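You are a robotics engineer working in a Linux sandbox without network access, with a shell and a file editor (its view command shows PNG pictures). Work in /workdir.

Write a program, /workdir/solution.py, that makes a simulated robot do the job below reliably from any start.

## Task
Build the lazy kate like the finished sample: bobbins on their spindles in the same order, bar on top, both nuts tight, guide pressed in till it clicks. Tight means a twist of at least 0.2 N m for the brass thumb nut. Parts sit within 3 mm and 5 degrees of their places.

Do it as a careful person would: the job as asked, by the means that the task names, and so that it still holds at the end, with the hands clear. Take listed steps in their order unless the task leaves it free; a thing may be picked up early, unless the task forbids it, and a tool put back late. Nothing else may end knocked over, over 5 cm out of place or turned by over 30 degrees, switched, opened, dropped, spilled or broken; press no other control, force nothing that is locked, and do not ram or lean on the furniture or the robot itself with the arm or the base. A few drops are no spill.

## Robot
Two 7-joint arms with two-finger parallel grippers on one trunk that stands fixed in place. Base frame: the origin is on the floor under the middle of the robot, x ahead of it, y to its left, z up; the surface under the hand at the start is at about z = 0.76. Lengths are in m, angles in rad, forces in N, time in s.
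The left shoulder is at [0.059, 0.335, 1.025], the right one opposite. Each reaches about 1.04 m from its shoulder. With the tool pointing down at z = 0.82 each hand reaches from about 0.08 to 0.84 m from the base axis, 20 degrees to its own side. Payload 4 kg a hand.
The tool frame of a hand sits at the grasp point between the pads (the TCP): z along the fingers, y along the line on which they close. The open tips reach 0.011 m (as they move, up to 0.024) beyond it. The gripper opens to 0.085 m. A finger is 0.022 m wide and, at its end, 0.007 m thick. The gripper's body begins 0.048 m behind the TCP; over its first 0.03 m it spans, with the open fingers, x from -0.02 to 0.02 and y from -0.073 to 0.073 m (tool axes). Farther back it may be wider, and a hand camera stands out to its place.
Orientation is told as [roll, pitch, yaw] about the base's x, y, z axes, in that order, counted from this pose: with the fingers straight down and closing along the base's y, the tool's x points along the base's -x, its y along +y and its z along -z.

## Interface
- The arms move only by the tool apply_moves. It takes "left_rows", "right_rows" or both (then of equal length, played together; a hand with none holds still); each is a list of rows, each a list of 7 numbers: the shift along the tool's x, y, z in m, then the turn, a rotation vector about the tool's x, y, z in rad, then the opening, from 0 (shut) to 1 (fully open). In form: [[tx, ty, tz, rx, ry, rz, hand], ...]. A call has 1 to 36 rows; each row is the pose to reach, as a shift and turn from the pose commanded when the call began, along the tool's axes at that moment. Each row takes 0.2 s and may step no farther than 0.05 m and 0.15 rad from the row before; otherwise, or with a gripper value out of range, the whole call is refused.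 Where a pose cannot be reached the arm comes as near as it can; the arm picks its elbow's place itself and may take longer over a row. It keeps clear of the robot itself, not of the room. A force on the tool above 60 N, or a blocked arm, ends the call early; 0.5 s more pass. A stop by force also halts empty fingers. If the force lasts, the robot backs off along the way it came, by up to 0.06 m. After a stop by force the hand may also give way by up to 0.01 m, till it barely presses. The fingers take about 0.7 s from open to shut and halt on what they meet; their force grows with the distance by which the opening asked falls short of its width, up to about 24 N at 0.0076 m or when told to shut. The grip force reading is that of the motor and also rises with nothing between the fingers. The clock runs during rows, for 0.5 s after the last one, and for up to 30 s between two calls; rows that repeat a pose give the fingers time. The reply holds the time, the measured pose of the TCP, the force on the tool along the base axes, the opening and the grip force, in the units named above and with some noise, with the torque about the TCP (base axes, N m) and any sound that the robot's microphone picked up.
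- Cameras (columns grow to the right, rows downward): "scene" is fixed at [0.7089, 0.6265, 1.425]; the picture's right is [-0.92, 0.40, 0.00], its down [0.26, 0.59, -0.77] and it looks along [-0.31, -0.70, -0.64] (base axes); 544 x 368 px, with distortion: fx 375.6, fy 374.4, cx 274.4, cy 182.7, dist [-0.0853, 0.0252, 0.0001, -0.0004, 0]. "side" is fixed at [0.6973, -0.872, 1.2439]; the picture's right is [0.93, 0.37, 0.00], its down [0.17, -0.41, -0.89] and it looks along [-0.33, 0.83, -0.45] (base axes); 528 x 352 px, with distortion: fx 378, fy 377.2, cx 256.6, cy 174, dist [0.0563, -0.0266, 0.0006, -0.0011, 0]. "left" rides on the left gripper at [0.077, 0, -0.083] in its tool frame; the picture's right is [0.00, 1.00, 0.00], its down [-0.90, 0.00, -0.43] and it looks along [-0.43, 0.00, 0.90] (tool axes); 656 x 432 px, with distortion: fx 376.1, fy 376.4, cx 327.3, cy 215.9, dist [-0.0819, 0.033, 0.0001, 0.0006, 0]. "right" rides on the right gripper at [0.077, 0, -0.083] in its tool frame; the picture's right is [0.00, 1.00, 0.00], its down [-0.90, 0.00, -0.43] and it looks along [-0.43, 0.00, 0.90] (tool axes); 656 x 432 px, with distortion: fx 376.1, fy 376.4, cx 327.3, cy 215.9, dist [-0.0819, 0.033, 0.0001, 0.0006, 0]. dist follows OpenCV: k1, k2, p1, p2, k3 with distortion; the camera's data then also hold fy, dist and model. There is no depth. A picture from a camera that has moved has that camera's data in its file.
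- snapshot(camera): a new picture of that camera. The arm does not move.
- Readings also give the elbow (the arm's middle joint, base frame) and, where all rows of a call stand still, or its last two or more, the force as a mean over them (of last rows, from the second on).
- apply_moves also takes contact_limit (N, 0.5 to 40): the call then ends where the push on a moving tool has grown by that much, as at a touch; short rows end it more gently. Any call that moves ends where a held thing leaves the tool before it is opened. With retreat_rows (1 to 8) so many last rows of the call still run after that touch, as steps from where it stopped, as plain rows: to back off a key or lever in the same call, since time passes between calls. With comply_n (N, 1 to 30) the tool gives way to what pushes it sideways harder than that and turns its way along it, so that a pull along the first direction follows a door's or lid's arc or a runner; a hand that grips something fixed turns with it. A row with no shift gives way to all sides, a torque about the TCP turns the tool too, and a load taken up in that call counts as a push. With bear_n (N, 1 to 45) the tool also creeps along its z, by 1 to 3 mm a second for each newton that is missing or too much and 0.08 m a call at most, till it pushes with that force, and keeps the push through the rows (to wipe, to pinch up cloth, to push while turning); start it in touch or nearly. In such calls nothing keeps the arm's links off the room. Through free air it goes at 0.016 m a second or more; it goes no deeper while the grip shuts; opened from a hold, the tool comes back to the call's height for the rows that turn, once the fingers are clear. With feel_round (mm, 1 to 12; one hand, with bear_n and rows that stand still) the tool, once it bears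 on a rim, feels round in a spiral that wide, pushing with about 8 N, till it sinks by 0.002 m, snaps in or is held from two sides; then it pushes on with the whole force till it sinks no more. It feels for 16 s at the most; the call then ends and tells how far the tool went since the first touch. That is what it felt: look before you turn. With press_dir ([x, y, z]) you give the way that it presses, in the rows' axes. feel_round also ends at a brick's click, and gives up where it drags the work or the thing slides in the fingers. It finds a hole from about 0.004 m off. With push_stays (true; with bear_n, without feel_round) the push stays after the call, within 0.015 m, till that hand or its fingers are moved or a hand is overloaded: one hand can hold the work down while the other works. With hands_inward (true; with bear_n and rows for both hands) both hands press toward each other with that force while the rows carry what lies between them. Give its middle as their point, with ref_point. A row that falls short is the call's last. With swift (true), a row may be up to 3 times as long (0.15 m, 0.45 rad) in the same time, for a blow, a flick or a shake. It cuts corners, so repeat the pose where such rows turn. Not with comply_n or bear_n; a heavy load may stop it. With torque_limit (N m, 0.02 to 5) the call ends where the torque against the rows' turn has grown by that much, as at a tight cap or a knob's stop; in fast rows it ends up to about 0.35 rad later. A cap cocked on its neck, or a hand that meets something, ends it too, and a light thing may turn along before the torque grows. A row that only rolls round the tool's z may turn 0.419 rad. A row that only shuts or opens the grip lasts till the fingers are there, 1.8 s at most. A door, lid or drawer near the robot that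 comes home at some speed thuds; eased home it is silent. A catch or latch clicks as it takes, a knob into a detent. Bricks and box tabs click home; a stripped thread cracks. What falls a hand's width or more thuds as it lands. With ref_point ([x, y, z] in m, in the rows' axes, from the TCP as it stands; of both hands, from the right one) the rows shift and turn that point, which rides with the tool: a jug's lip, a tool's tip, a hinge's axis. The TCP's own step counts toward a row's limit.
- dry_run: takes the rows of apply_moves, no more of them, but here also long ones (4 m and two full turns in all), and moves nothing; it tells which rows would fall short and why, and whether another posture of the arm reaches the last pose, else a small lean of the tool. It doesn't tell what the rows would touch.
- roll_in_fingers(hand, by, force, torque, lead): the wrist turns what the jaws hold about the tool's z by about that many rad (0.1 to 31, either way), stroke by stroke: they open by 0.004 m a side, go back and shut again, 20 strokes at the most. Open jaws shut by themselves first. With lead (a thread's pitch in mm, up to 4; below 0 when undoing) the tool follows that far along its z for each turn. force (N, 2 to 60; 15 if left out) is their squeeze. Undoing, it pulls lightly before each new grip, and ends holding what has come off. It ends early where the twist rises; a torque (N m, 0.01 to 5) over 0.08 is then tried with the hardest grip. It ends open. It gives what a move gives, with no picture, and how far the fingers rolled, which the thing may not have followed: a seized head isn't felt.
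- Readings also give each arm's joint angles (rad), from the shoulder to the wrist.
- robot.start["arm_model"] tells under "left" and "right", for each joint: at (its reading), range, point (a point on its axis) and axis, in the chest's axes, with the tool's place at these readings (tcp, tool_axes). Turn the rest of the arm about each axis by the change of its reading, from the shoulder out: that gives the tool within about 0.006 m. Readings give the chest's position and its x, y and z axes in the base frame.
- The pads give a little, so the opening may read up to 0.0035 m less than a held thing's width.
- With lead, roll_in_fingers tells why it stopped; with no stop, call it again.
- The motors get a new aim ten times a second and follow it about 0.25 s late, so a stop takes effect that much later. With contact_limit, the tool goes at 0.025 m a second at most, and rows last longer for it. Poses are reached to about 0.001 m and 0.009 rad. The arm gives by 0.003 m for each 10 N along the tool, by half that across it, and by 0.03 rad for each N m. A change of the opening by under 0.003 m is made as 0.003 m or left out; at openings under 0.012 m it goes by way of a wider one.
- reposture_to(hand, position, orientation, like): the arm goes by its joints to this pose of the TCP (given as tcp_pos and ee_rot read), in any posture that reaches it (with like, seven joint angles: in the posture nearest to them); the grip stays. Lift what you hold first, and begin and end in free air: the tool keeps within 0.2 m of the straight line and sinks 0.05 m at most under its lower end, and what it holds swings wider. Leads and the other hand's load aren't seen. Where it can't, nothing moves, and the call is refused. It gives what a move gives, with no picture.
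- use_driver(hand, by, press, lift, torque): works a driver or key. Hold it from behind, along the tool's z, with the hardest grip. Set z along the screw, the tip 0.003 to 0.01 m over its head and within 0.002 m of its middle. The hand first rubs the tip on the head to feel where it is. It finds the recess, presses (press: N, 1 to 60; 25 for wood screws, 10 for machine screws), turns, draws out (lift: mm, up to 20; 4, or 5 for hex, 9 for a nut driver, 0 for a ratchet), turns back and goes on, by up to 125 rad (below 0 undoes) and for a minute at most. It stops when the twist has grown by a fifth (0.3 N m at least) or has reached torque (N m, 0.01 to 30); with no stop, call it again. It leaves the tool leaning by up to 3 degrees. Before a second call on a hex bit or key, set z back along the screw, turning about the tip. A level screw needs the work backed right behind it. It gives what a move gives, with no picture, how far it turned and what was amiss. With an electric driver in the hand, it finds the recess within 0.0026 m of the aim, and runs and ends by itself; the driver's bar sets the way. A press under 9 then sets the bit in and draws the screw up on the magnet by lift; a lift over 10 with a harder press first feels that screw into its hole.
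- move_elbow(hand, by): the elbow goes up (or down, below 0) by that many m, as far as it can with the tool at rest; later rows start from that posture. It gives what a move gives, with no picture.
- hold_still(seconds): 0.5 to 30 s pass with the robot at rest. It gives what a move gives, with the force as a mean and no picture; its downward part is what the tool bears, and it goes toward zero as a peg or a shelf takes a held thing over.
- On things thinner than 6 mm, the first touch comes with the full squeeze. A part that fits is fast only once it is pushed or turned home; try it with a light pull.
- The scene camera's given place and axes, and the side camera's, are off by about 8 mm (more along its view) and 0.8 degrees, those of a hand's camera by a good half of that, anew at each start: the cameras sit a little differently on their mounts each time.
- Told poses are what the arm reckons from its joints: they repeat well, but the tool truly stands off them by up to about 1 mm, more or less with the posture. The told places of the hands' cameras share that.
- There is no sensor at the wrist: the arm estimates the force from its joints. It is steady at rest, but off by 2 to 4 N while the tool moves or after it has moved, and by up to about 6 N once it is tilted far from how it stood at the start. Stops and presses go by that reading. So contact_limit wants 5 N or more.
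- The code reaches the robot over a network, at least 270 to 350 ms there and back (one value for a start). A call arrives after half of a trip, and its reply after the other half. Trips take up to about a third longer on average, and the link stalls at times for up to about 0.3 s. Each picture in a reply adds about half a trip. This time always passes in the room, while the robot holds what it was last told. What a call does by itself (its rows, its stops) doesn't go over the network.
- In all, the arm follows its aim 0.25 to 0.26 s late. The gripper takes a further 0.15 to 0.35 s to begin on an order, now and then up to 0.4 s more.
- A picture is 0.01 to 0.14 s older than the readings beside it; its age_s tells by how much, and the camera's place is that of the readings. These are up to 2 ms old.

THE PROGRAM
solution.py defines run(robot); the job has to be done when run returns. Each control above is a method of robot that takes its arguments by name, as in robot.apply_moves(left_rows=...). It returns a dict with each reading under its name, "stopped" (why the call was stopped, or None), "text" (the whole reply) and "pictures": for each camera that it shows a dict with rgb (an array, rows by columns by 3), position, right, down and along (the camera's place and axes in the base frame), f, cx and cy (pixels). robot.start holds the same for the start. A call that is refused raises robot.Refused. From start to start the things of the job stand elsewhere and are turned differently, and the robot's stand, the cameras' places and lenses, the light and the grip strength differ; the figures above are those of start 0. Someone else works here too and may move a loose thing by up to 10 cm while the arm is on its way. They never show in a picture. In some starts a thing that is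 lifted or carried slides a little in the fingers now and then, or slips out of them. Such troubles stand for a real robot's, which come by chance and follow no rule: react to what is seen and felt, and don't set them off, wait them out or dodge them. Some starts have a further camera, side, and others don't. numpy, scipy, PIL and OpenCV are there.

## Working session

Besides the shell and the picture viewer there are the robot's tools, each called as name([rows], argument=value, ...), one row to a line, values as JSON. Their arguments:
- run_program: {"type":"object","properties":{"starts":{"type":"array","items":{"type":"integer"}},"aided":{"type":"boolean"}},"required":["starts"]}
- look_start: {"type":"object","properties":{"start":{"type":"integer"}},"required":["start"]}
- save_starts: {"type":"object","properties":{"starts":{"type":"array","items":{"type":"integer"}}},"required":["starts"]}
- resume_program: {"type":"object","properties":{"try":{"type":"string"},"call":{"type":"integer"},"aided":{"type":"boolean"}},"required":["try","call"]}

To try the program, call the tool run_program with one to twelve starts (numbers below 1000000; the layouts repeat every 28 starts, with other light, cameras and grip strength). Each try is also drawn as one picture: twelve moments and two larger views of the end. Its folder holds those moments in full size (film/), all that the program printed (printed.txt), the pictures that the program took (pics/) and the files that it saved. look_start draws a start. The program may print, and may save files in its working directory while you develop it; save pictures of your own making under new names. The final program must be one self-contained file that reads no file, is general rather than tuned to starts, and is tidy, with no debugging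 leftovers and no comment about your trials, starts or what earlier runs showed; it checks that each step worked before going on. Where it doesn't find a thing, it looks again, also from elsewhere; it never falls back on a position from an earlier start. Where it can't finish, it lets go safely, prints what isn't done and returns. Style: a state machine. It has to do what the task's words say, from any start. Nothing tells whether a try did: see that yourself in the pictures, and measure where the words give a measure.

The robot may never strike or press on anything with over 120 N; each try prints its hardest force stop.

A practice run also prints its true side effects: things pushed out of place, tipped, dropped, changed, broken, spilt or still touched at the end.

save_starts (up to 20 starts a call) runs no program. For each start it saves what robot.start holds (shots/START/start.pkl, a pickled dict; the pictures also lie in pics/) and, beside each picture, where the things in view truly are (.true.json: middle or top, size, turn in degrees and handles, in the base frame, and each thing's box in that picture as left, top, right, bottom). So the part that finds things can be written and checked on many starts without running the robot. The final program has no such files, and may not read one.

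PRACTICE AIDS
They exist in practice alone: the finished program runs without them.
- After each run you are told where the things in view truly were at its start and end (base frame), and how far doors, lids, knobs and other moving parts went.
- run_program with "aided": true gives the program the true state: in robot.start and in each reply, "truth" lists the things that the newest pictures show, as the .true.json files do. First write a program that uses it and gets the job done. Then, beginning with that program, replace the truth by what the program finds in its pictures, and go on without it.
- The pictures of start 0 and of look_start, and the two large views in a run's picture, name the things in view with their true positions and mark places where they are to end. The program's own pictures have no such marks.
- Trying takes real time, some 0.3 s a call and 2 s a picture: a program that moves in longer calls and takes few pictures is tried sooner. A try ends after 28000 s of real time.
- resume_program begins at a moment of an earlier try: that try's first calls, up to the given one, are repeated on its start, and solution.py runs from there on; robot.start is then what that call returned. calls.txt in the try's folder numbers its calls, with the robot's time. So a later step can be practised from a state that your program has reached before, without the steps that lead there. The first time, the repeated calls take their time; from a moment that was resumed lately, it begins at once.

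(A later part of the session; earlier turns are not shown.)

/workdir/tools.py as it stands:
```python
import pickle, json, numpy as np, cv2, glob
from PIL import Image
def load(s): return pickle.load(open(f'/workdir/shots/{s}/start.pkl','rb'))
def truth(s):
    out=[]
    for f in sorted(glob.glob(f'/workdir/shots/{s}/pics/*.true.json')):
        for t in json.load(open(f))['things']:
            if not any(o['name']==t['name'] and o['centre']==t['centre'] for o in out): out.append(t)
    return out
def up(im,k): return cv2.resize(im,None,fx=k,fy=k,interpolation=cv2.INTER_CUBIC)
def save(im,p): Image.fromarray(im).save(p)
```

```bash
cd /workdir; python3 -c "
from tools import *
for s in list(range(10,30))+[56]:
    d=load(s)
    print('---',s, list(d['pictures']), d['left_tcp_pos'],d['right_tcp_pos'])
    for t in sorted(truth(s),key=lambda t:t['name']): print('  ',t['name'],t.get('centre'),t.get('yaw'),t.get('tilt') or '', '' if 'size' in t else t)
"
```

```text
--- 10 ['scene', 'right', 'left', 'side'] [0.443, 0.3153, 1.069] [0.511, -0.1836, 1.0401]
   ball winder crank [0.81, -0.37, 0.823] None  {'name': 'ball winder crank', 'centre': [0.81, -0.37, 0.823], 'handles': [[0.795, -0.37, 0.838]], 'moves': 'turns', 'axis': [0.0, 0.0, -1.0], 'pivot': [0.845, -0.37, 0.802], 'now': 0.0, 'shut_open': [0.0, 360.0]}
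   blue bobbin [0.565, 0.298, 0.809] 3.0  
   brass thumb nut [0.575, -0.142, 0.768] -41.0  
   brass thumb nut [0.578, -0.305, 0.768] 153.0  
   finished sample kate [0.683, -0.265, 0.854] -90.0  
   lazy kate base [0.664, 0.04, 0.842] -90.0  
   red bobbin [0.554, 0.181, 0.809] -176.0  
   spindle stand [0.696, 0.29, 0.776] -67.0  
   top bar [0.501, -0.174, 0.767] -86.0  
   white thread guide [0.493, 0.432, 0.788] -51.0  
   wooden spindle [0.666, 0.359, 0.84] -67.0  
   wooden spindle [0.686, 0.313, 0.84] -67.0  
   wooden spindle [0.706, 0.267, 0.84] -67.0  
   yellow bobbin [0.63, 0.445, 0.809] -10.0  
--- 11 ['scene', 'right', 'left', 'side'] [0.4641, 0.2829, 1.0732] [0.5158, -0.1712, 1.0256]
   blue bobbin [0.693, 0.456, 0.809] -118.0  
   brass thumb nut [0.539, -0.035, 0.768] -117.0  
   brass thumb nut [0.577, -0.205, 0.768] -49.0  
   finished sample kate [0.683, -0.315, 0.854] -90.0  
   lazy kate base [0.663, -0.01, 0.842] -90.0  
   red bobbin [0.54, 0.091, 0.809] 30.0  
   spindle stand [0.694, 0.257, 0.776] -92.0  
   top bar [0.505, -0.317, 0.767] -91.0  
   white thread guide [0.525, 0.239, 0.788] -27.0  
   wooden spindle [0.697, 0.332, 0.84] -92.0  
   wooden spindle [0.695, 0.282, 0.84] -92.0  
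   wooden spindle [0.693, 0.232, 0.84] -92.0  
   yellow bobbin [0.599, 0.419, 0.809] 121.0  
--- 12 ['scene', 'right', 'left', 'side'] [0.2886, 0.5928, 1.0691] [0.5043, -0.2031, 1.0121]
   blue bobbin [0.718, 0.439, 0.809] -26.0  
   brass thumb nut [0.556, 0.042, 0.768] -121.0  
   brass thumb nut [0.6, -0.13, 0.768] 23.0  
   finished sample kate [0.733, -0.315, 0.854] -90.0  
   lazy kate base [0.713, -0.01, 0.842] -90.0  
   red bobbin [0.583, 0.157, 0.809] -7.0  
   top bar [0.586, -0.338, 0.767] 84.0  
   white thread guide [0.526, 0.301, 0.788] 7.0  
   wooden spindle [0.69, 0.336, 0.84] -88.0  
   wooden spindle [0.691, 0.286, 0.84] -88.0  
   wooden spindle [0.693, 0.236, 0.84] -88.0  
   yellow bobbin [0.605, 0.399, 0.809] -66.0  
--- 13 ['scene', 'right', 'left', 'side'] [0.2731, 0.6065, 1.1173] [0.4472, -0.1059, 1.0448]
   blue bobbin [0.684, 0.473, 0.809] 28.0  
   brass thumb nut [0.529, -0.064, 0.768] 13.0  
   brass thumb nut [0.581, -0.143, 0.768] 94.0  
   finished sample kate [0.683, -0.265, 0.854] -90.0  
   lazy kate base [0.664, 0.04, 0.842] -90.0  
   red bobbin [0.582, 0.427, 0.809] -92.0  
   top bar [0.52, -0.283, 0.767] 84.0  
   white thread guide [0.478, 0.297, 0.788] 150.0  
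   wooden spindle [0.657, 0.375, 0.84] -82.0  
   wooden spindle [0.664, 0.325, 0.84] -82.0  
   wooden spindle [0.671, 0.276, 0.84] -82.0  
   yellow bobbin [0.532, 0.198, 0.809] 88.0  
--- 14 ['scene', 'right', 'left', 'side'] [0.4546, 0.2964, 1.0778] [0.3747, -0.0328, 1.0957]
   blue bobbin [0.634, 0.46, 0.809] -136.0  
   brass thumb nut [0.614, -0.178, 0.768] -149.0  
   brass thumb nut [0.58, -0.024, 0.768] -26.0  
   lazy kate base [0.714, 0.09, 0.842] -90.0  
   red bobbin [0.567, 0.31, 0.809] 34.0  
   spindle stand [0.725, 0.365, 0.776] -90.0  
   top bar [0.559, -0.199, 0.767] -87.0  
   white thread guide [0.764, 0.363, 0.788] 39.0  
   wooden spindle [0.725, 0.44, 0.84] -90.0  
   wooden spindle [0.725, 0.39, 0.84] -90.0  
   wooden spindle [0.725, 0.34, 0.84] -90.0  
   yellow bobbin [0.542, 0.414, 0.809] 101.0  
--- 15 ['scene', 'right', 'left', 'side'] [0.4844, 0.2461, 1.0669] [0.4506, -0.0914, 1.0394]
   blue bobbin [0.659, 0.258, 0.809] -8.0  
   brass thumb nut [0.571, 0.073, 0.768] 128.0  
   brass thumb nut [0.61, -0.084, 0.768] 103.0  
   finished sample kate [0.733, -0.315, 0.854] -90.0  
   lazy kate base [0.713, -0.01, 0.842] -90.0  
   red bobbin [0.564, 0.46, 0.809] -112.0  
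   spindle stand [0.744, 0.255, 0.776] -87.0  
   top bar [0.566, -0.306, 0.767] -83.0  
   white thread guide [0.633, 0.421, 0.788] -157.0  
   wooden spindle [0.74, 0.33, 0.84] -87.0  
   wooden spindle [0.742, 0.28, 0.84] -87.0  
   wooden spindle [0.745, 0.23, 0.84] -87.0  
   yellow bobbin [0.587, 0.146, 0.809] 67.0  
--- 16 ['scene', 'right', 'left', 'side'] [0.4088, 0.2106, 1.0811] [0.4282, -0.1671, 1.1061]
   blue bobbin [0.576, 0.257, 0.809] -3.0  
   brass thumb nut [0.614, -0.076, 0.768] 129.0  
   brass thumb nut [0.589, -0.292, 0.768] 53.0  
   red bobbin [0.581, 0.094, 0.809] 112.0  
   spindle stand [0.715, 0.276, 0.776] -90.0  
   top bar [0.529, -0.268, 0.767] 92.0  
   white thread guide [0.589, 0.407, 0.788] -66.0  
   wooden spindle [0.715, 0.351, 0.84] -90.0  
   wooden spindle [0.715, 0.301, 0.84] -90.0  
   wooden spindle [0.715, 0.251, 0.84] -90.0  
   yellow bobbin [0.594, 0.328, 0.809] 88.0  
--- 17 ['scene', 'right', 'left', 'side'] [0.4117, 0.2053, 1.0989] [0.513, -0.1788, 1.0206]
   blue bobbin [0.595, 0.177, 0.809] -120.0  
   brass thumb nut [0.615, -0.026, 0.768] -148.0  
   brass thumb nut [0.581, -0.454, 0.768] -164.0  
   finished sample kate [0.733, -0.365, 0.854] -90.0  
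   lazy kate base [0.713, -0.06, 0.842] -90.0  
   red bobbin [0.586, 0.096, 0.809] 3.0  
   spindle stand [0.717, 0.188, 0.776] -113.0  
   top bar [0.533, -0.207, 0.767] -90.0  
   white thread guide [0.528, 0.22, 0.788] 42.0  
   wooden spindle [0.746, 0.257, 0.84] -113.0  
   wooden spindle [0.727, 0.211, 0.84] -113.0  
   wooden spindle [0.707, 0.165, 0.84] -113.0  
   yellow bobbin [0.617, 0.34, 0.809] -113.0  
--- 18 ['scene', 'right', 'left', 'side'] [0.4775, 0.4062, 1.0844] [0.4471, -0.1061, 1.0943]
   blue bobbin [0.505, 0.488, 0.809] -92.0  
   brass thumb nut [0.468, 0.073, 0.768] 11.0  
   brass thumb nut [0.495, -0.018, 0.768] 55.0  
   finished sample kate [0.633, -0.265, 0.854] -90.0  
   lazy kate base [0.614, 0.04, 0.842] -90.0  
   red bobbin [0.484, 0.271, 0.809] 116.0  
   spindle stand [0.597, 0.317, 0.776] -91.0  
   top bar [0.504, -0.274, 0.767] -80.0  
   white thread guide [0.623, 0.197, 0.788] -86.0  
   wooden spindle [0.598, 0.392, 0.84] -91.0  
   wooden spindle [0.597, 0.342, 0.84] -91.0  
   wooden spindle [0.596, 0.292, 0.84] -91.0  
   yellow bobbin [0.619, 0.5, 0.809] -59.0  
--- 19 ['scene', 'right', 'left', 'side'] [0.4673, 0.2772, 1.0892] [0.4487, -0.1005, 1.0434]
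   blue bobbin [0.544, 0.22, 0.809] 99.0  
   brass thumb nut [0.505, -0.081, 0.768] 2.0  
   brass thumb nut [0.472, -0.026, 0.768] 93.0  
   finished sample kate [0.633, -0.365, 0.854] -90.0  
   lazy kate base [0.613, -0.06, 0.842] -90.0  
   red bobbin [0.562, 0.125, 0.809] 115.0  
   spindle stand [0.644, 0.216, 0.776] -90.0  
   top bar [0.498, -0.318, 0.767] -91.0  
   white thread guide [0.444, 0.192, 0.788] 37.0  
   wooden spindle [0.644, 0.291, 0.84] -90.0  
   wooden spindle [0.644, 0.241, 0.84] -90.0  
   wooden spindle [0.644, 0.191, 0.84] -90.0  
   yellow bobbin [0.552, 0.318, 0.809] -79.0  
--- 20 ['scene', 'right', 'left', 'side'] [0.4106, 0.2069, 1.1112] [0.4511, -0.0893, 1.0714]
   blue bobbin [0.531, 0.238, 0.809] 36.0  
   brass thumb nut [0.497, 0.026, 0.768] 155.0  
   brass thumb nut [0.552, -0.099, 0.768] -82.0  
   finished sample kate [0.683, -0.315, 0.854] -90.0  
   lazy kate base [0.663, -0.01, 0.842] -90.0  
   red bobbin [0.542, 0.125, 0.809] 42.0  
   spindle stand [0.676, 0.236, 0.776] -82.0  
   top bar [0.503, -0.21, 0.767] -88.0  
   white thread guide [0.503, 0.408, 0.788] 148.0  
   wooden spindle [0.666, 0.31, 0.84] -82.0  
   wooden spindle [0.673, 0.261, 0.84] -82.0  
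   wooden spindle [0.679, 0.211, 0.84] -82.0  
   yellow bobbin [0.563, 0.34, 0.809] 2.0  
--- 21 ['scene', 'right', 'left', 'side'] [0.4062, 0.2149, 1.1027] [0.4206, -0.1861, 1.1195]
   blue bobbin [0.567, 0.206, 0.809] 116.0  
   brass thumb nut [0.559, -0.082, 0.768] 150.0  
   brass thumb nut [0.533, -0.14, 0.768] 141.0  
   finished sample kate [0.683, -0.365, 0.854] -90.0  
   lazy kate base [0.663, -0.06, 0.842] -90.0  
   red bobbin [0.529, 0.056, 0.809] -158.0  
   spindle stand [0.708, 0.254, 0.776] -90.0  
   top bar [0.527, -0.387, 0.767] -83.0  
   white thread guide [0.636, 0.361, 0.788] 79.0  
   wooden spindle [0.709, 0.329, 0.84] -90.0  
   wooden spindle [0.709, 0.279, 0.84] -90.0  
   wooden spindle [0.708, 0.229, 0.84] -90.0  
   yellow bobbin [0.572, 0.401, 0.809] 156.0  
--- 22 ['scene', 'right', 'left', 'side'] [0.3789, 0.2613, 1.1204] [0.4325, -0.1556, 1.102]
   blue bobbin [0.512, 0.104, 0.809] -72.0  
   brass thumb nut [0.51, 0.017, 0.768] -153.0  
   brass thumb nut [0.564, -0.088, 0.768] -15.0  
   finished sample kate [0.683, -0.315, 0.854] -90.0  
   lazy kate base [0.663, -0.01, 0.842] -90.0  
   red bobbin [0.595, 0.461, 0.809] 104.0  
   top bar [0.533, -0.262, 0.767] -102.0  
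   white thread guide [0.628, 0.271, 0.788] 63.0  
   wooden spindle [0.687, 0.361, 0.84] -93.0  
   wooden spindle [0.685, 0.312, 0.84] -93.0  
   wooden spindle [0.683, 0.262, 0.84] -93.0  
   yellow bobbin [0.531, 0.253, 0.809] 99.0  
--- 23 ['scene', 'right', 'left', 'side'] [0.4915, 0.2323, 1.03] [0.4418, -0.1265, 1.0706]
   blue bobbin [0.562, 0.218, 0.809] -152.0  
   brass thumb nut [0.53, 0.101, 0.768] 16.0  
   brass thumb nut [0.544, 0.008, 0.768] -2.0  
   finished sample kate [0.684, -0.315, 0.854] -90.0  
   lazy kate base [0.664, -0.01, 0.842] -90.0  
   red bobbin [0.508, 0.432, 0.809] 55.0  
   spindle stand [0.699, 0.242, 0.776] -87.0  
   top bar [0.515, -0.282, 0.767] -94.0  
   white thread guide [0.638, 0.147, 0.788] -149.0  
   wooden spindle [0.695, 0.317, 0.84] -87.0  
   wooden spindle [0.698, 0.267, 0.84] -87.0  
   wooden spindle [0.7, 0.217, 0.84] -87.0  
   yellow bobbin [0.654, 0.415, 0.809] -40.0  
--- 24 ['scene', 'right', 'left', 'side'] [0.5146, 0.3581, 1.0226] [0.4486, -0.1013, 1.115]
   blue bobbin [0.738, 0.441, 0.809] 47.0  
   brass thumb nut [0.598, 0.088, 0.768] -55.0  
   brass thumb nut [0.571, -0.033, 0.768] 59.0  
   lazy kate base [0.713, -0.01, 0.842] -90.0  
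   red bobbin [0.578, 0.19, 0.809] 110.0  
   spindle stand [0.737, 0.256, 0.776] -99.0  
   top bar [0.57, -0.275, 0.767] -86.0  
   white thread guide [0.761, 0.159, 0.788] 106.0  
   wooden spindle [0.748, 0.33, 0.84] -99.0  
   wooden spindle [0.74, 0.281, 0.84] -99.0  
   wooden spindle [0.733, 0.231, 0.84] -99.0  
   yellow bobbin [0.598, 0.277, 0.809] 110.0  
--- 25 ['scene', 'right', 'left', 'side'] [0.5065, 0.3068, 1.0741] [0.4443, -0.1174, 1.0496]
   blue bobbin [0.573, 0.17, 0.809] 88.0  
   brass thumb nut [0.532, -0.071, 0.768] -125.0  
   brass thumb nut [0.571, -0.168, 0.768] 76.0  
   finished sample kate [0.684, -0.315, 0.854] -90.0  
   lazy kate base [0.664, -0.01, 0.842] -90.0  
   red bobbin [0.49, 0.276, 0.809] -15.0  
   spindle stand [0.697, 0.261, 0.776] -103.0  
   top bar [0.508, -0.275, 0.767] -89.0  
   white thread guide [0.618, 0.342, 0.788] 11.0  
   wooden spindle [0.714, 0.335, 0.84] -103.0  
   wooden spindle [0.703, 0.286, 0.84] -103.0  
   wooden spindle [0.692, 0.237, 0.84] -103.0  
   yellow bobbin [0.538, 0.371, 0.809] -19.0  
--- 26 ['scene', 'right', 'left', 'side'] [0.3821, 0.2557, 1.1147] [0.4553, -0.0614, 1.1109]
   blue bobbin [0.569, 0.337, 0.809] 157.0  
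   brass thumb nut [0.596, -0.318, 0.768] 15.0  
   brass thumb nut [0.547, -0.269, 0.768] 167.0  
   lazy kate base [0.714, 0.04, 0.842] -90.0  
   red bobbin [0.603, 0.159, 0.809] 103.0  
   top bar [0.58, -0.055, 0.767] 85.0  
   white thread guide [0.62, 0.22, 0.788] -147.0  
   wooden spindle [0.69, 0.38, 0.84] -75.0  
   wooden spindle [0.703, 0.331, 0.84] -75.0  
   wooden spindle [0.716, 0.283, 0.84] -75.0  
   yellow bobbin [0.583, 0.445, 0.809] -75.0  
--- 27 ['scene', 'right', 'left', 'side'] [0.416, 0.196, 1.0868] [0.5227, -0.1458, 1.0152]
   blue bobbin [0.566, 0.088, 0.809] -154.0  
   brass thumb nut [0.627, -0.449, 0.768] 13.0  
   brass thumb nut [0.595, -0.115, 0.768] 172.0  
   finished sample kate [0.733, -0.365, 0.854] -90.0  
   lazy kate base [0.713, -0.06, 0.842] -90.0  
   red bobbin [0.585, 0.179, 0.809] -105.0  
   spindle stand [0.713, 0.199, 0.776] -84.0  
   top bar [0.572, -0.304, 0.767] -94.0  
   white thread guide [0.647, 0.135, 0.769] 97.0 90 
   wooden spindle [0.705, 0.273, 0.84] -84.0  
   wooden spindle [0.711, 0.224, 0.84] -84.0  
   wooden spindle [0.716, 0.174, 0.84] -84.0  
   yellow bobbin [0.604, 0.333, 0.809] 34.0  
--- 28 ['scene', 'right', 'left', 'side'] [0.4634, 0.2844, 1.0684] [0.4481, -0.1031, 1.1194]
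   blue bobbin [0.468, 0.305, 0.809] -171.0  
   brass thumb nut [0.513, -0.178, 0.768] -10.0  
   brass thumb nut [0.462, -0.038, 0.768] -155.0  
   finished sample kate [0.633, -0.365, 0.854] -90.0  
   lazy kate base [0.613, -0.06, 0.842] -90.0  
   red bobbin [0.496, 0.077, 0.809] 10.0  
   spindle stand [0.65, 0.231, 0.776] -73.0  
   top bar [0.484, -0.348, 0.767] -90.0  
   white thread guide [0.564, 0.222, 0.788] -47.0  
   wooden spindle [0.628, 0.303, 0.84] -73.0  
   wooden spindle [0.642, 0.255, 0.84] -73.0  
   wooden spindle [0.657, 0.207, 0.84] -73.0  
   yellow bobbin [0.484, 0.208, 0.809] -56.0  
--- 29 ['scene', 'right', 'left', 'side'] [0.4435, 0.3147, 1.088] [0.3756, -0.021, 1.0793]
   blue bobbin [0.521, 0.25, 0.809] 17.0  
   brass thumb nut [0.527, 0.161, 0.768] 136.0  
   brass thumb nut [0.523, 0.067, 0.768] -166.0  
   lazy kate base [0.664, 0.09, 0.842] -90.0  
   red bobbin [0.645, 0.579, 0.809] 11.0  
   spindle stand [0.618, 0.372, 0.776] -88.0  
   top bar [0.594, -0.205, 0.767] -90.0  
   white thread guide [0.651, 0.427, 0.788] 151.0  
   wooden spindle [0.615, 0.447, 0.84] -88.0  
   wooden spindle [0.617, 0.397, 0.84] -88.0  
   wooden spindle [0.619, 0.347, 0.84] -88.0  
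   yellow bobbin [0.533, 0.577, 0.809] 98.0  
--- 56 ['scene', 'right', 'left', 'side'] [0.4814, 0.2535, 1.0738] [0.4363, -0.1447, 1.0537]
   blue bobbin [0.468, 0.305, 0.809] -171.0  
   brass thumb nut [0.513, -0.178, 0.768] -10.0  
   brass thumb nut [0.462, -0.038, 0.768] -155.0  
   finished sample kate [0.634, -0.365, 0.854] -90.0  
   lazy kate base [0.614, -0.06, 0.842] -90.0  
   red bobbin [0.496, 0.077, 0.809] 10.0  
   spindle stand [0.65, 0.231, 0.776] -73.0  
   top bar [0.484, -0.348, 0.767] -90.0  
   white thread guide [0.564, 0.222, 0.788] -47.0  
   wooden spindle [0.628, 0.303, 0.84] -73.0  
   wooden spindle [0.642, 0.255, 0.84] -73.0  
   wooden spindle [0.657, 0.207, 0.84] -73.0  
   yellow bobbin [0.484, 0.208, 0.809] -56.0  
```

```bash
cd /workdir; python3 -c "
from tools import *
for k,ss in enumerate([range(1,10),range(10,19),range(19,28)]):
    ims=[cv2.resize(load(s)['pictures']['scene']['rgb'],(544,368)) for s in ss]
    ims=[cv2.putText(i.copy(),str(s),(5,25),0,0.9,(255,255,0),2) for i,s in zip(ims,ss)]
    save(np.vstack([np.hstack(ims[i*3:i*3+3]) for i in range(3)]),f'tmp/m{k}.png')
for s in range(30):
    d=load(s)
    print(s,[(c,p['rgb'].shape[:2],p['f'],p['position'].round(2).tolist()) for c,p in d['pictures'].items() if c!='left'])
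"
```

```text
0 [('scene', (368, 544), 375.6, [0.71, 0.63, 1.42]), ('right', (432, 656), 376.1, [0.36, -0.14, 1.14]), ('side', (352, 528), 378.0, [0.7, -0.87, 1.24])]
1 [('scene', (368, 544), 319.1, [0.95, -0.35, 1.63]), ('right', (432, 656), 376.1, [0.37, -0.09, 1.16]), ('side', (352, 528), 477.9, [-0.02, 1.0, 1.11])]
2 [('scene', (368, 544), 431.6, [1.22, -0.12, 1.72]), ('right', (432, 656), 376.1, [0.36, -0.15, 1.17]), ('side', (352, 528), 411.2, [1.08, -0.71, 1.27])]
3 [('scene', (368, 544), 428.5, [1.11, -0.18, 1.75]), ('right', (432, 656), 376.1, [0.37, -0.09, 1.16]), ('side', (352, 528), 459.1, [1.08, 0.92, 1.33])]
4 [('scene', (368, 544), 409.4, [1.02, -0.39, 1.58]), ('right', (432, 656), 376.1, [0.33, -0.2, 1.16]), ('side', (352, 528), 477.9, [-0.04, -1.21, 1.18])]
5 [('scene', (368, 544), 451.5, [1.09, 0.19, 1.62]), ('right', (432, 656), 376.1, [0.3, -0.05, 1.18]), ('side', (352, 528), 477.9, [-0.05, 0.74, 1.14])]
6 [('scene', (368, 544), 299.7, [0.52, -0.55, 1.68]), ('right', (432, 656), 376.1, [0.34, -0.19, 1.19]), ('side', (352, 528), 477.9, [0.17, 0.9, 1.15])]
7 [('scene', (368, 544), 440.8, [1.09, -0.19, 1.61]), ('right', (432, 656), 376.1, [0.44, -0.17, 1.12]), ('side', (352, 528), 416.8, [1.0, -0.69, 1.28])]
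8 [('scene', (368, 544), 356.2, [1.12, -0.61, 1.53]), ('right', (432, 656), 376.1, [0.33, -0.21, 1.18]), ('side', (352, 528), 477.9, [0.33, 0.98, 1.19])]
9 [('scene', (368, 544), 373.9, [0.64, 0.98, 1.46]), ('right', (432, 656), 376.1, [0.37, -0.11, 1.16]), ('side', (352, 528), 477.9, [-0.01, 0.95, 1.27])]
10 [('scene', (368, 544), 335.8, [0.69, -0.66, 1.41]), ('right', (432, 656), 376.1, [0.43, -0.18, 1.12]), ('side', (352, 528), 477.9, [0.04, -0.67, 1.13])]
11 [('scene', (368, 544), 414.3, [1.09, -0.26, 1.63]), ('right', (432, 656), 376.1, [0.44, -0.17, 1.11]), ('side', (352, 528), 477.9, [-0.0, 0.79, 1.18])]
12 [('scene', (368, 544), 401.5, [1.18, 0.13, 1.74]), ('right', (432, 656), 376.1, [0.43, -0.2, 1.1]), ('side', (352, 528), 460.5, [0.98, 0.89, 1.35])]
13 [('scene', (368, 544), 296.1, [0.8, -0.59, 1.64]), ('right', (432, 656), 376.1, [0.37, -0.11, 1.13]), ('side', (352, 528), 477.9, [1.02, 0.94, 1.19])]
14 [('scene', (368, 544), 407.7, [1.23, -0.12, 1.48]), ('right', (432, 656), 376.1, [0.3, -0.03, 1.18]), ('side', (352, 528), 445.9, [1.06, 0.73, 1.29])]
15 [('scene', (368, 544), 412.9, [1.09, -0.54, 1.45]), ('right', (432, 656), 376.1, [0.37, -0.09, 1.12]), ('side', (352, 528), 477.9, [0.26, 0.92, 1.09])]
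16 [('scene', (368, 544), 409.3, [1.22, 0.02, 1.46]), ('right', (432, 656), 376.1, [0.35, -0.17, 1.19]), ('side', (352, 528), 477.9, [-0.01, 1.09, 1.27])]
17 [('scene', (368, 544), 427.0, [0.9, 0.61, 1.44]), ('right', (432, 656), 376.1, [0.44, -0.18, 1.1]), ('side', (352, 528), 477.9, [0.25, 0.8, 1.09])]
18 [('scene', (368, 544), 454.9, [1.16, -0.39, 1.94]), ('right', (432, 656), 376.1, [0.37, -0.11, 1.18]), ('side', (352, 528), 477.9, [1.16, -0.91, 1.45])]
19 [('scene', (368, 544), 361.3, [0.7, 0.42, 1.65]), ('right', (432, 656), 376.1, [0.37, -0.1, 1.13]), ('side', (352, 528), 440.9, [0.17, -0.85, 1.17])]
20 [('scene', (368, 544), 454.9, [0.78, -0.75, 1.81]), ('right', (432, 656), 376.1, [0.37, -0.09, 1.15]), ('side', (352, 528), 477.9, [-0.02, 0.67, 1.26])]
21 [('scene', (368, 544), 454.9, [0.75, 1.07, 1.58]), ('right', (432, 656), 376.1, [0.34, -0.19, 1.2]), ('side', (352, 528), 477.9, [1.32, 0.41, 1.11])]
22 [('scene', (368, 544), 410.0, [1.13, -0.34, 1.49]), ('right', (432, 656), 376.1, [0.36, -0.16, 1.19]), ('side', (352, 528), 477.9, [0.03, -0.72, 1.17])]
23 [('scene', (368, 544), 381.4, [0.79, 0.76, 1.41]), ('right', (432, 656), 376.1, [0.36, -0.13, 1.15]), ('side', (352, 528), 377.2, [0.36, -0.84, 1.22])]
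24 [('scene', (368, 544), 425.3, [1.13, -0.53, 1.38]), ('right', (432, 656), 376.1, [0.37, -0.1, 1.2]), ('side', (352, 528), 477.9, [0.14, 0.84, 1.12])]
25 [('scene', (368, 544), 383.9, [0.4, 0.74, 1.42]), ('right', (432, 656), 376.1, [0.37, -0.12, 1.13]), ('side', (352, 528), 376.9, [0.26, -0.8, 1.25])]
26 [('scene', (368, 544), 314.9, [0.7, -0.47, 1.63]), ('right', (432, 656), 376.1, [0.38, -0.06, 1.19]), ('side', (352, 528), 477.9, [0.19, 0.87, 1.16])]
27 [('scene', (368, 544), 350.6, [0.99, -0.51, 1.57]), ('right', (432, 656), 376.1, [0.45, -0.15, 1.1]), ('side', (352, 528), 435.3, [0.35, -0.91, 1.17])]
28 [('scene', (368, 544), 400.9, [0.94, -0.42, 1.6]), ('right', (432, 656), 376.1, [0.37, -0.1, 1.2]), ('side', (352, 528), 477.9, [1.05, 0.56, 1.13])]
29 [('scene', (368, 544), 436.0, [1.21, 0.38, 1.56]), ('right', (432, 656), 376.1, [0.3, -0.02, 1.16]), ('side', (352, 528), 347.7, [0.5, -0.74, 1.3])]
```

View /workdir/tmp/m0.png

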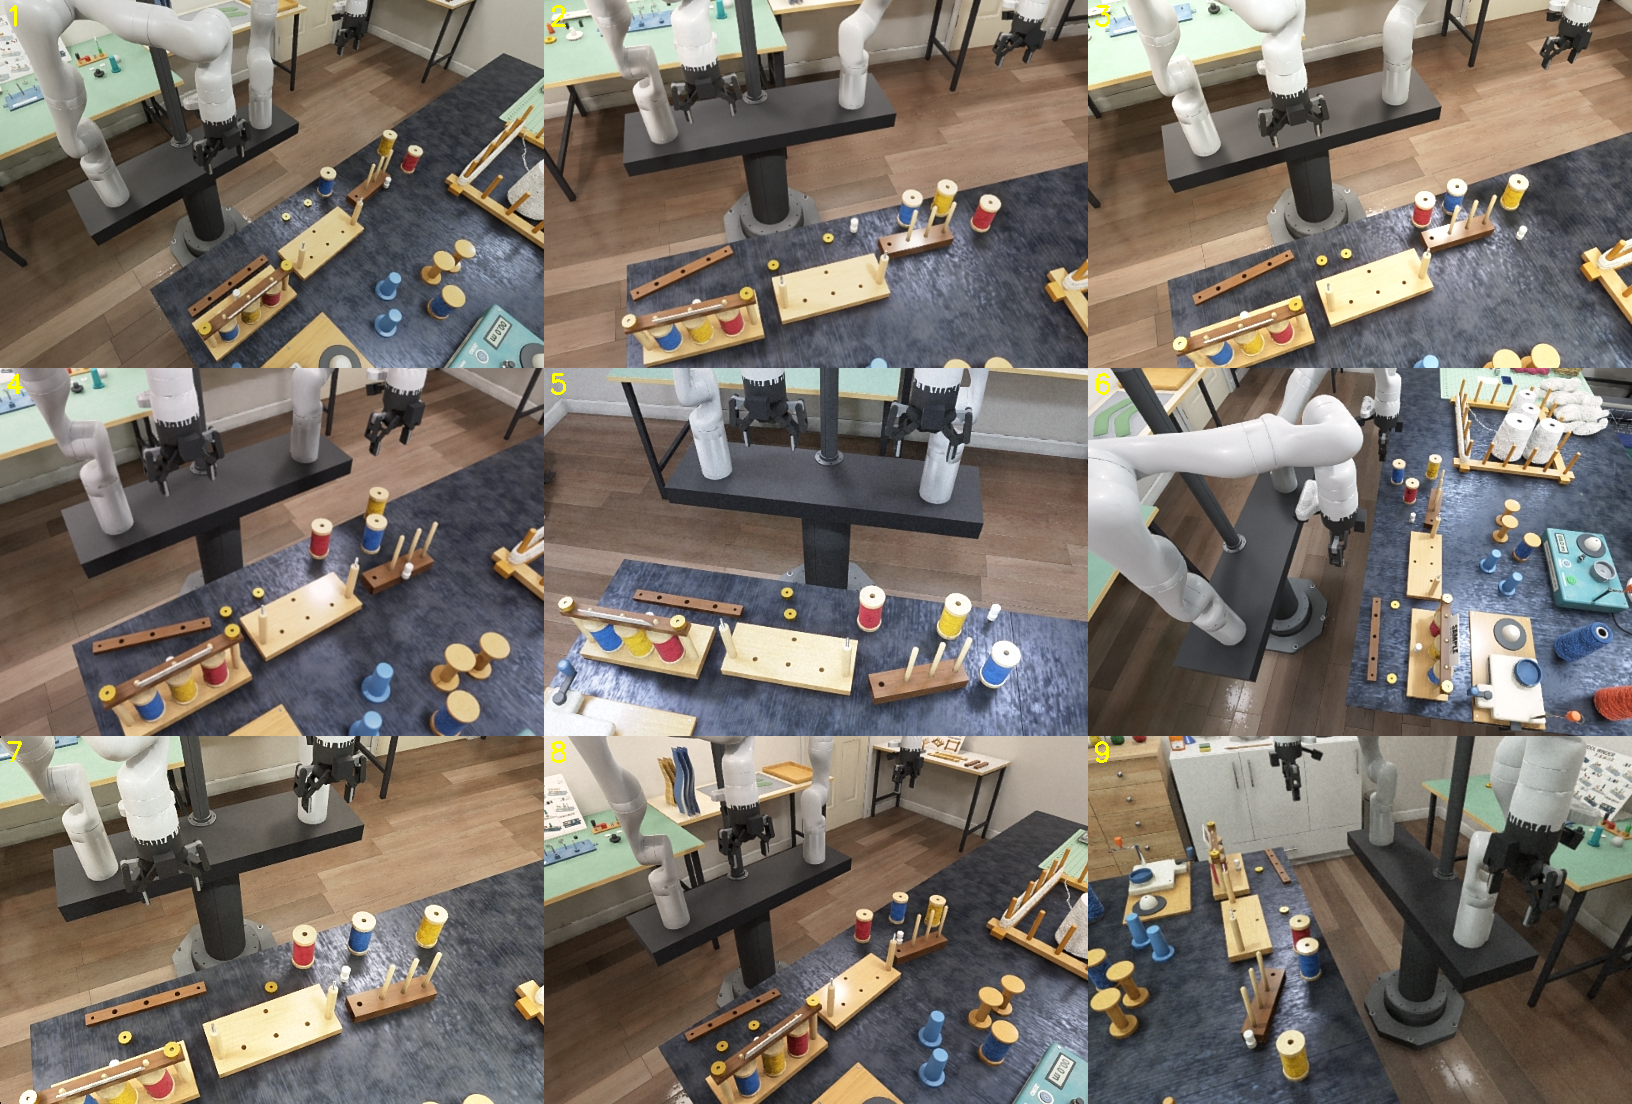

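View /workdir/tmp/m2.png

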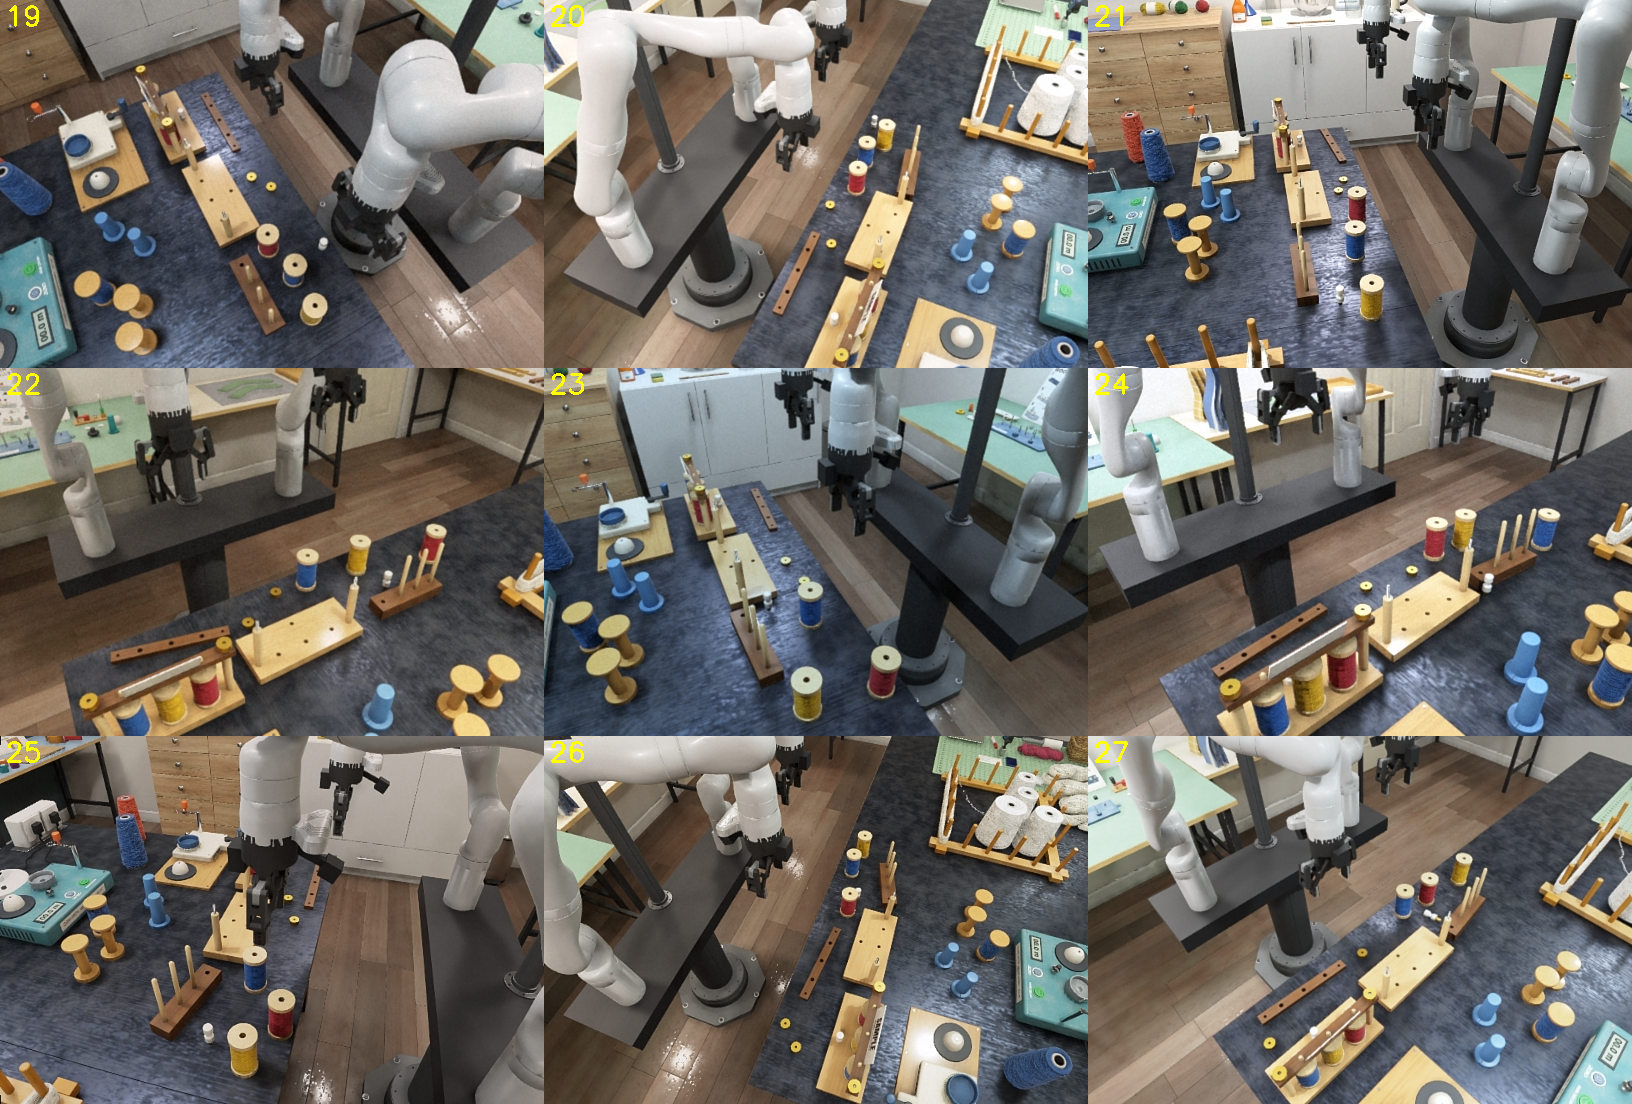

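```bash
cd /workdir; python3 -c "
from tools import *
for k,(c,ss) in enumerate([('right',range(1,13)),('left',[4,5,6,7,10,11,14,15,21,23,24,27])]):
    ims=[cv2.resize(load(s)['pictures'][c]['rgb'],(544,358)) for s in ss]
    ims=[cv2.putText(i.copy(),str(s),(5,25),0,0.9,(255,255,0),2) for i,s in zip(ims,ss)]
    save(np.vstack([np.hstack(ims[i*3:i*3+3]) for i in range(4)]),f'tmp/m{k}.png')
for s in range(30):
    d=load(s)
    print(s,[(c,p['f'],p['fy'],p['cx'],p['dist'].tolist()) for c,p in d['pictures'].items() if c in('left',)])
"
```

```text
0 [('left', 376.1, 376.4, 327.3, [-0.0819, 0.033, 0.0001, 0.0006, 0.0])]
1 [('left', 376.1, 376.4, 327.3, [-0.0819, 0.033, 0.0001, 0.0006, 0.0])]
2 [('left', 376.1, 376.4, 327.3, [-0.0819, 0.033, 0.0001, 0.0006, 0.0])]
3 [('left', 376.1, 376.4, 327.3, [-0.0819, 0.033, 0.0001, 0.0006, 0.0])]
4 [('left', 376.1, 376.4, 327.3, [-0.0819, 0.033, 0.0001, 0.0006, 0.0])]
5 [('left', 376.1, 376.4, 327.3, [-0.0819, 0.033, 0.0001, 0.0006, 0.0])]
6 [('left', 376.1, 376.4, 327.3, [-0.0819, 0.033, 0.0001, 0.0006, 0.0])]
7 [('left', 376.1, 376.4, 327.3, [-0.0819, 0.033, 0.0001, 0.0006, 0.0])]
8 [('left', 376.1, 376.4, 327.3, [-0.0819, 0.033, 0.0001, 0.0006, 0.0])]
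9 [('left', 376.1, 376.4, 327.3, [-0.0819, 0.033, 0.0001, 0.0006, 0.0])]
10 [('left', 376.1, 376.4, 327.3, [-0.0819, 0.033, 0.0001, 0.0006, 0.0])]
11 [('left', 376.1, 376.4, 327.3, [-0.0819, 0.033, 0.0001, 0.0006, 0.0])]
12 [('left', 376.1, 376.4, 327.3, [-0.0819, 0.033, 0.0001, 0.0006, 0.0])]
13 [('left', 376.1, 376.4, 327.3, [-0.0819, 0.033, 0.0001, 0.0006, 0.0])]
14 [('left', 376.1, 376.4, 327.3, [-0.0819, 0.033, 0.0001, 0.0006, 0.0])]
15 [('left', 376.1, 376.4, 327.3, [-0.0819, 0.033, 0.0001, 0.0006, 0.0])]
16 [('left', 376.1, 376.4, 327.3, [-0.0819, 0.033, 0.0001, 0.0006, 0.0])]
17 [('left', 376.1, 376.4, 327.3, [-0.0819, 0.033, 0.0001, 0.0006, 0.0])]
18 [('left', 376.1, 376.4, 327.3, [-0.0819, 0.033, 0.0001, 0.0006, 0.0])]
19 [('left', 376.1, 376.4, 327.3, [-0.0819, 0.033, 0.0001, 0.0006, 0.0])]
20 [('left', 376.1, 376.4, 327.3, [-0.0819, 0.033, 0.0001, 0.0006, 0.0])]
21 [('left', 376.1, 376.4, 327.3, [-0.0819, 0.033, 0.0001, 0.0006, 0.0])]
22 [('left', 376.1, 376.4, 327.3, [-0.0819, 0.033, 0.0001, 0.0006, 0.0])]
23 [('left', 376.1, 376.4, 327.3, [-0.0819, 0.033, 0.0001, 0.0006, 0.0])]
24 [('left', 376.1, 376.4, 327.3, [-0.0819, 0.033, 0.0001, 0.0006, 0.0])]
25 [('left', 376.1, 376.4, 327.3, [-0.0819, 0.033, 0.0001, 0.0006, 0.0])]
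26 [('left', 376.1, 376.4, 327.3, [-0.0819, 0.033, 0.0001, 0.0006, 0.0])]
27 [('left', 376.1, 376.4, 327.3, [-0.0819, 0.033, 0.0001, 0.0006, 0.0])]
28 [('left', 376.1, 376.4, 327.3, [-0.0819, 0.033, 0.0001, 0.0006, 0.0])]
29 [('left', 376.1, 376.4, 327.3, [-0.0819, 0.033, 0.0001, 0.0006, 0.0])]
```

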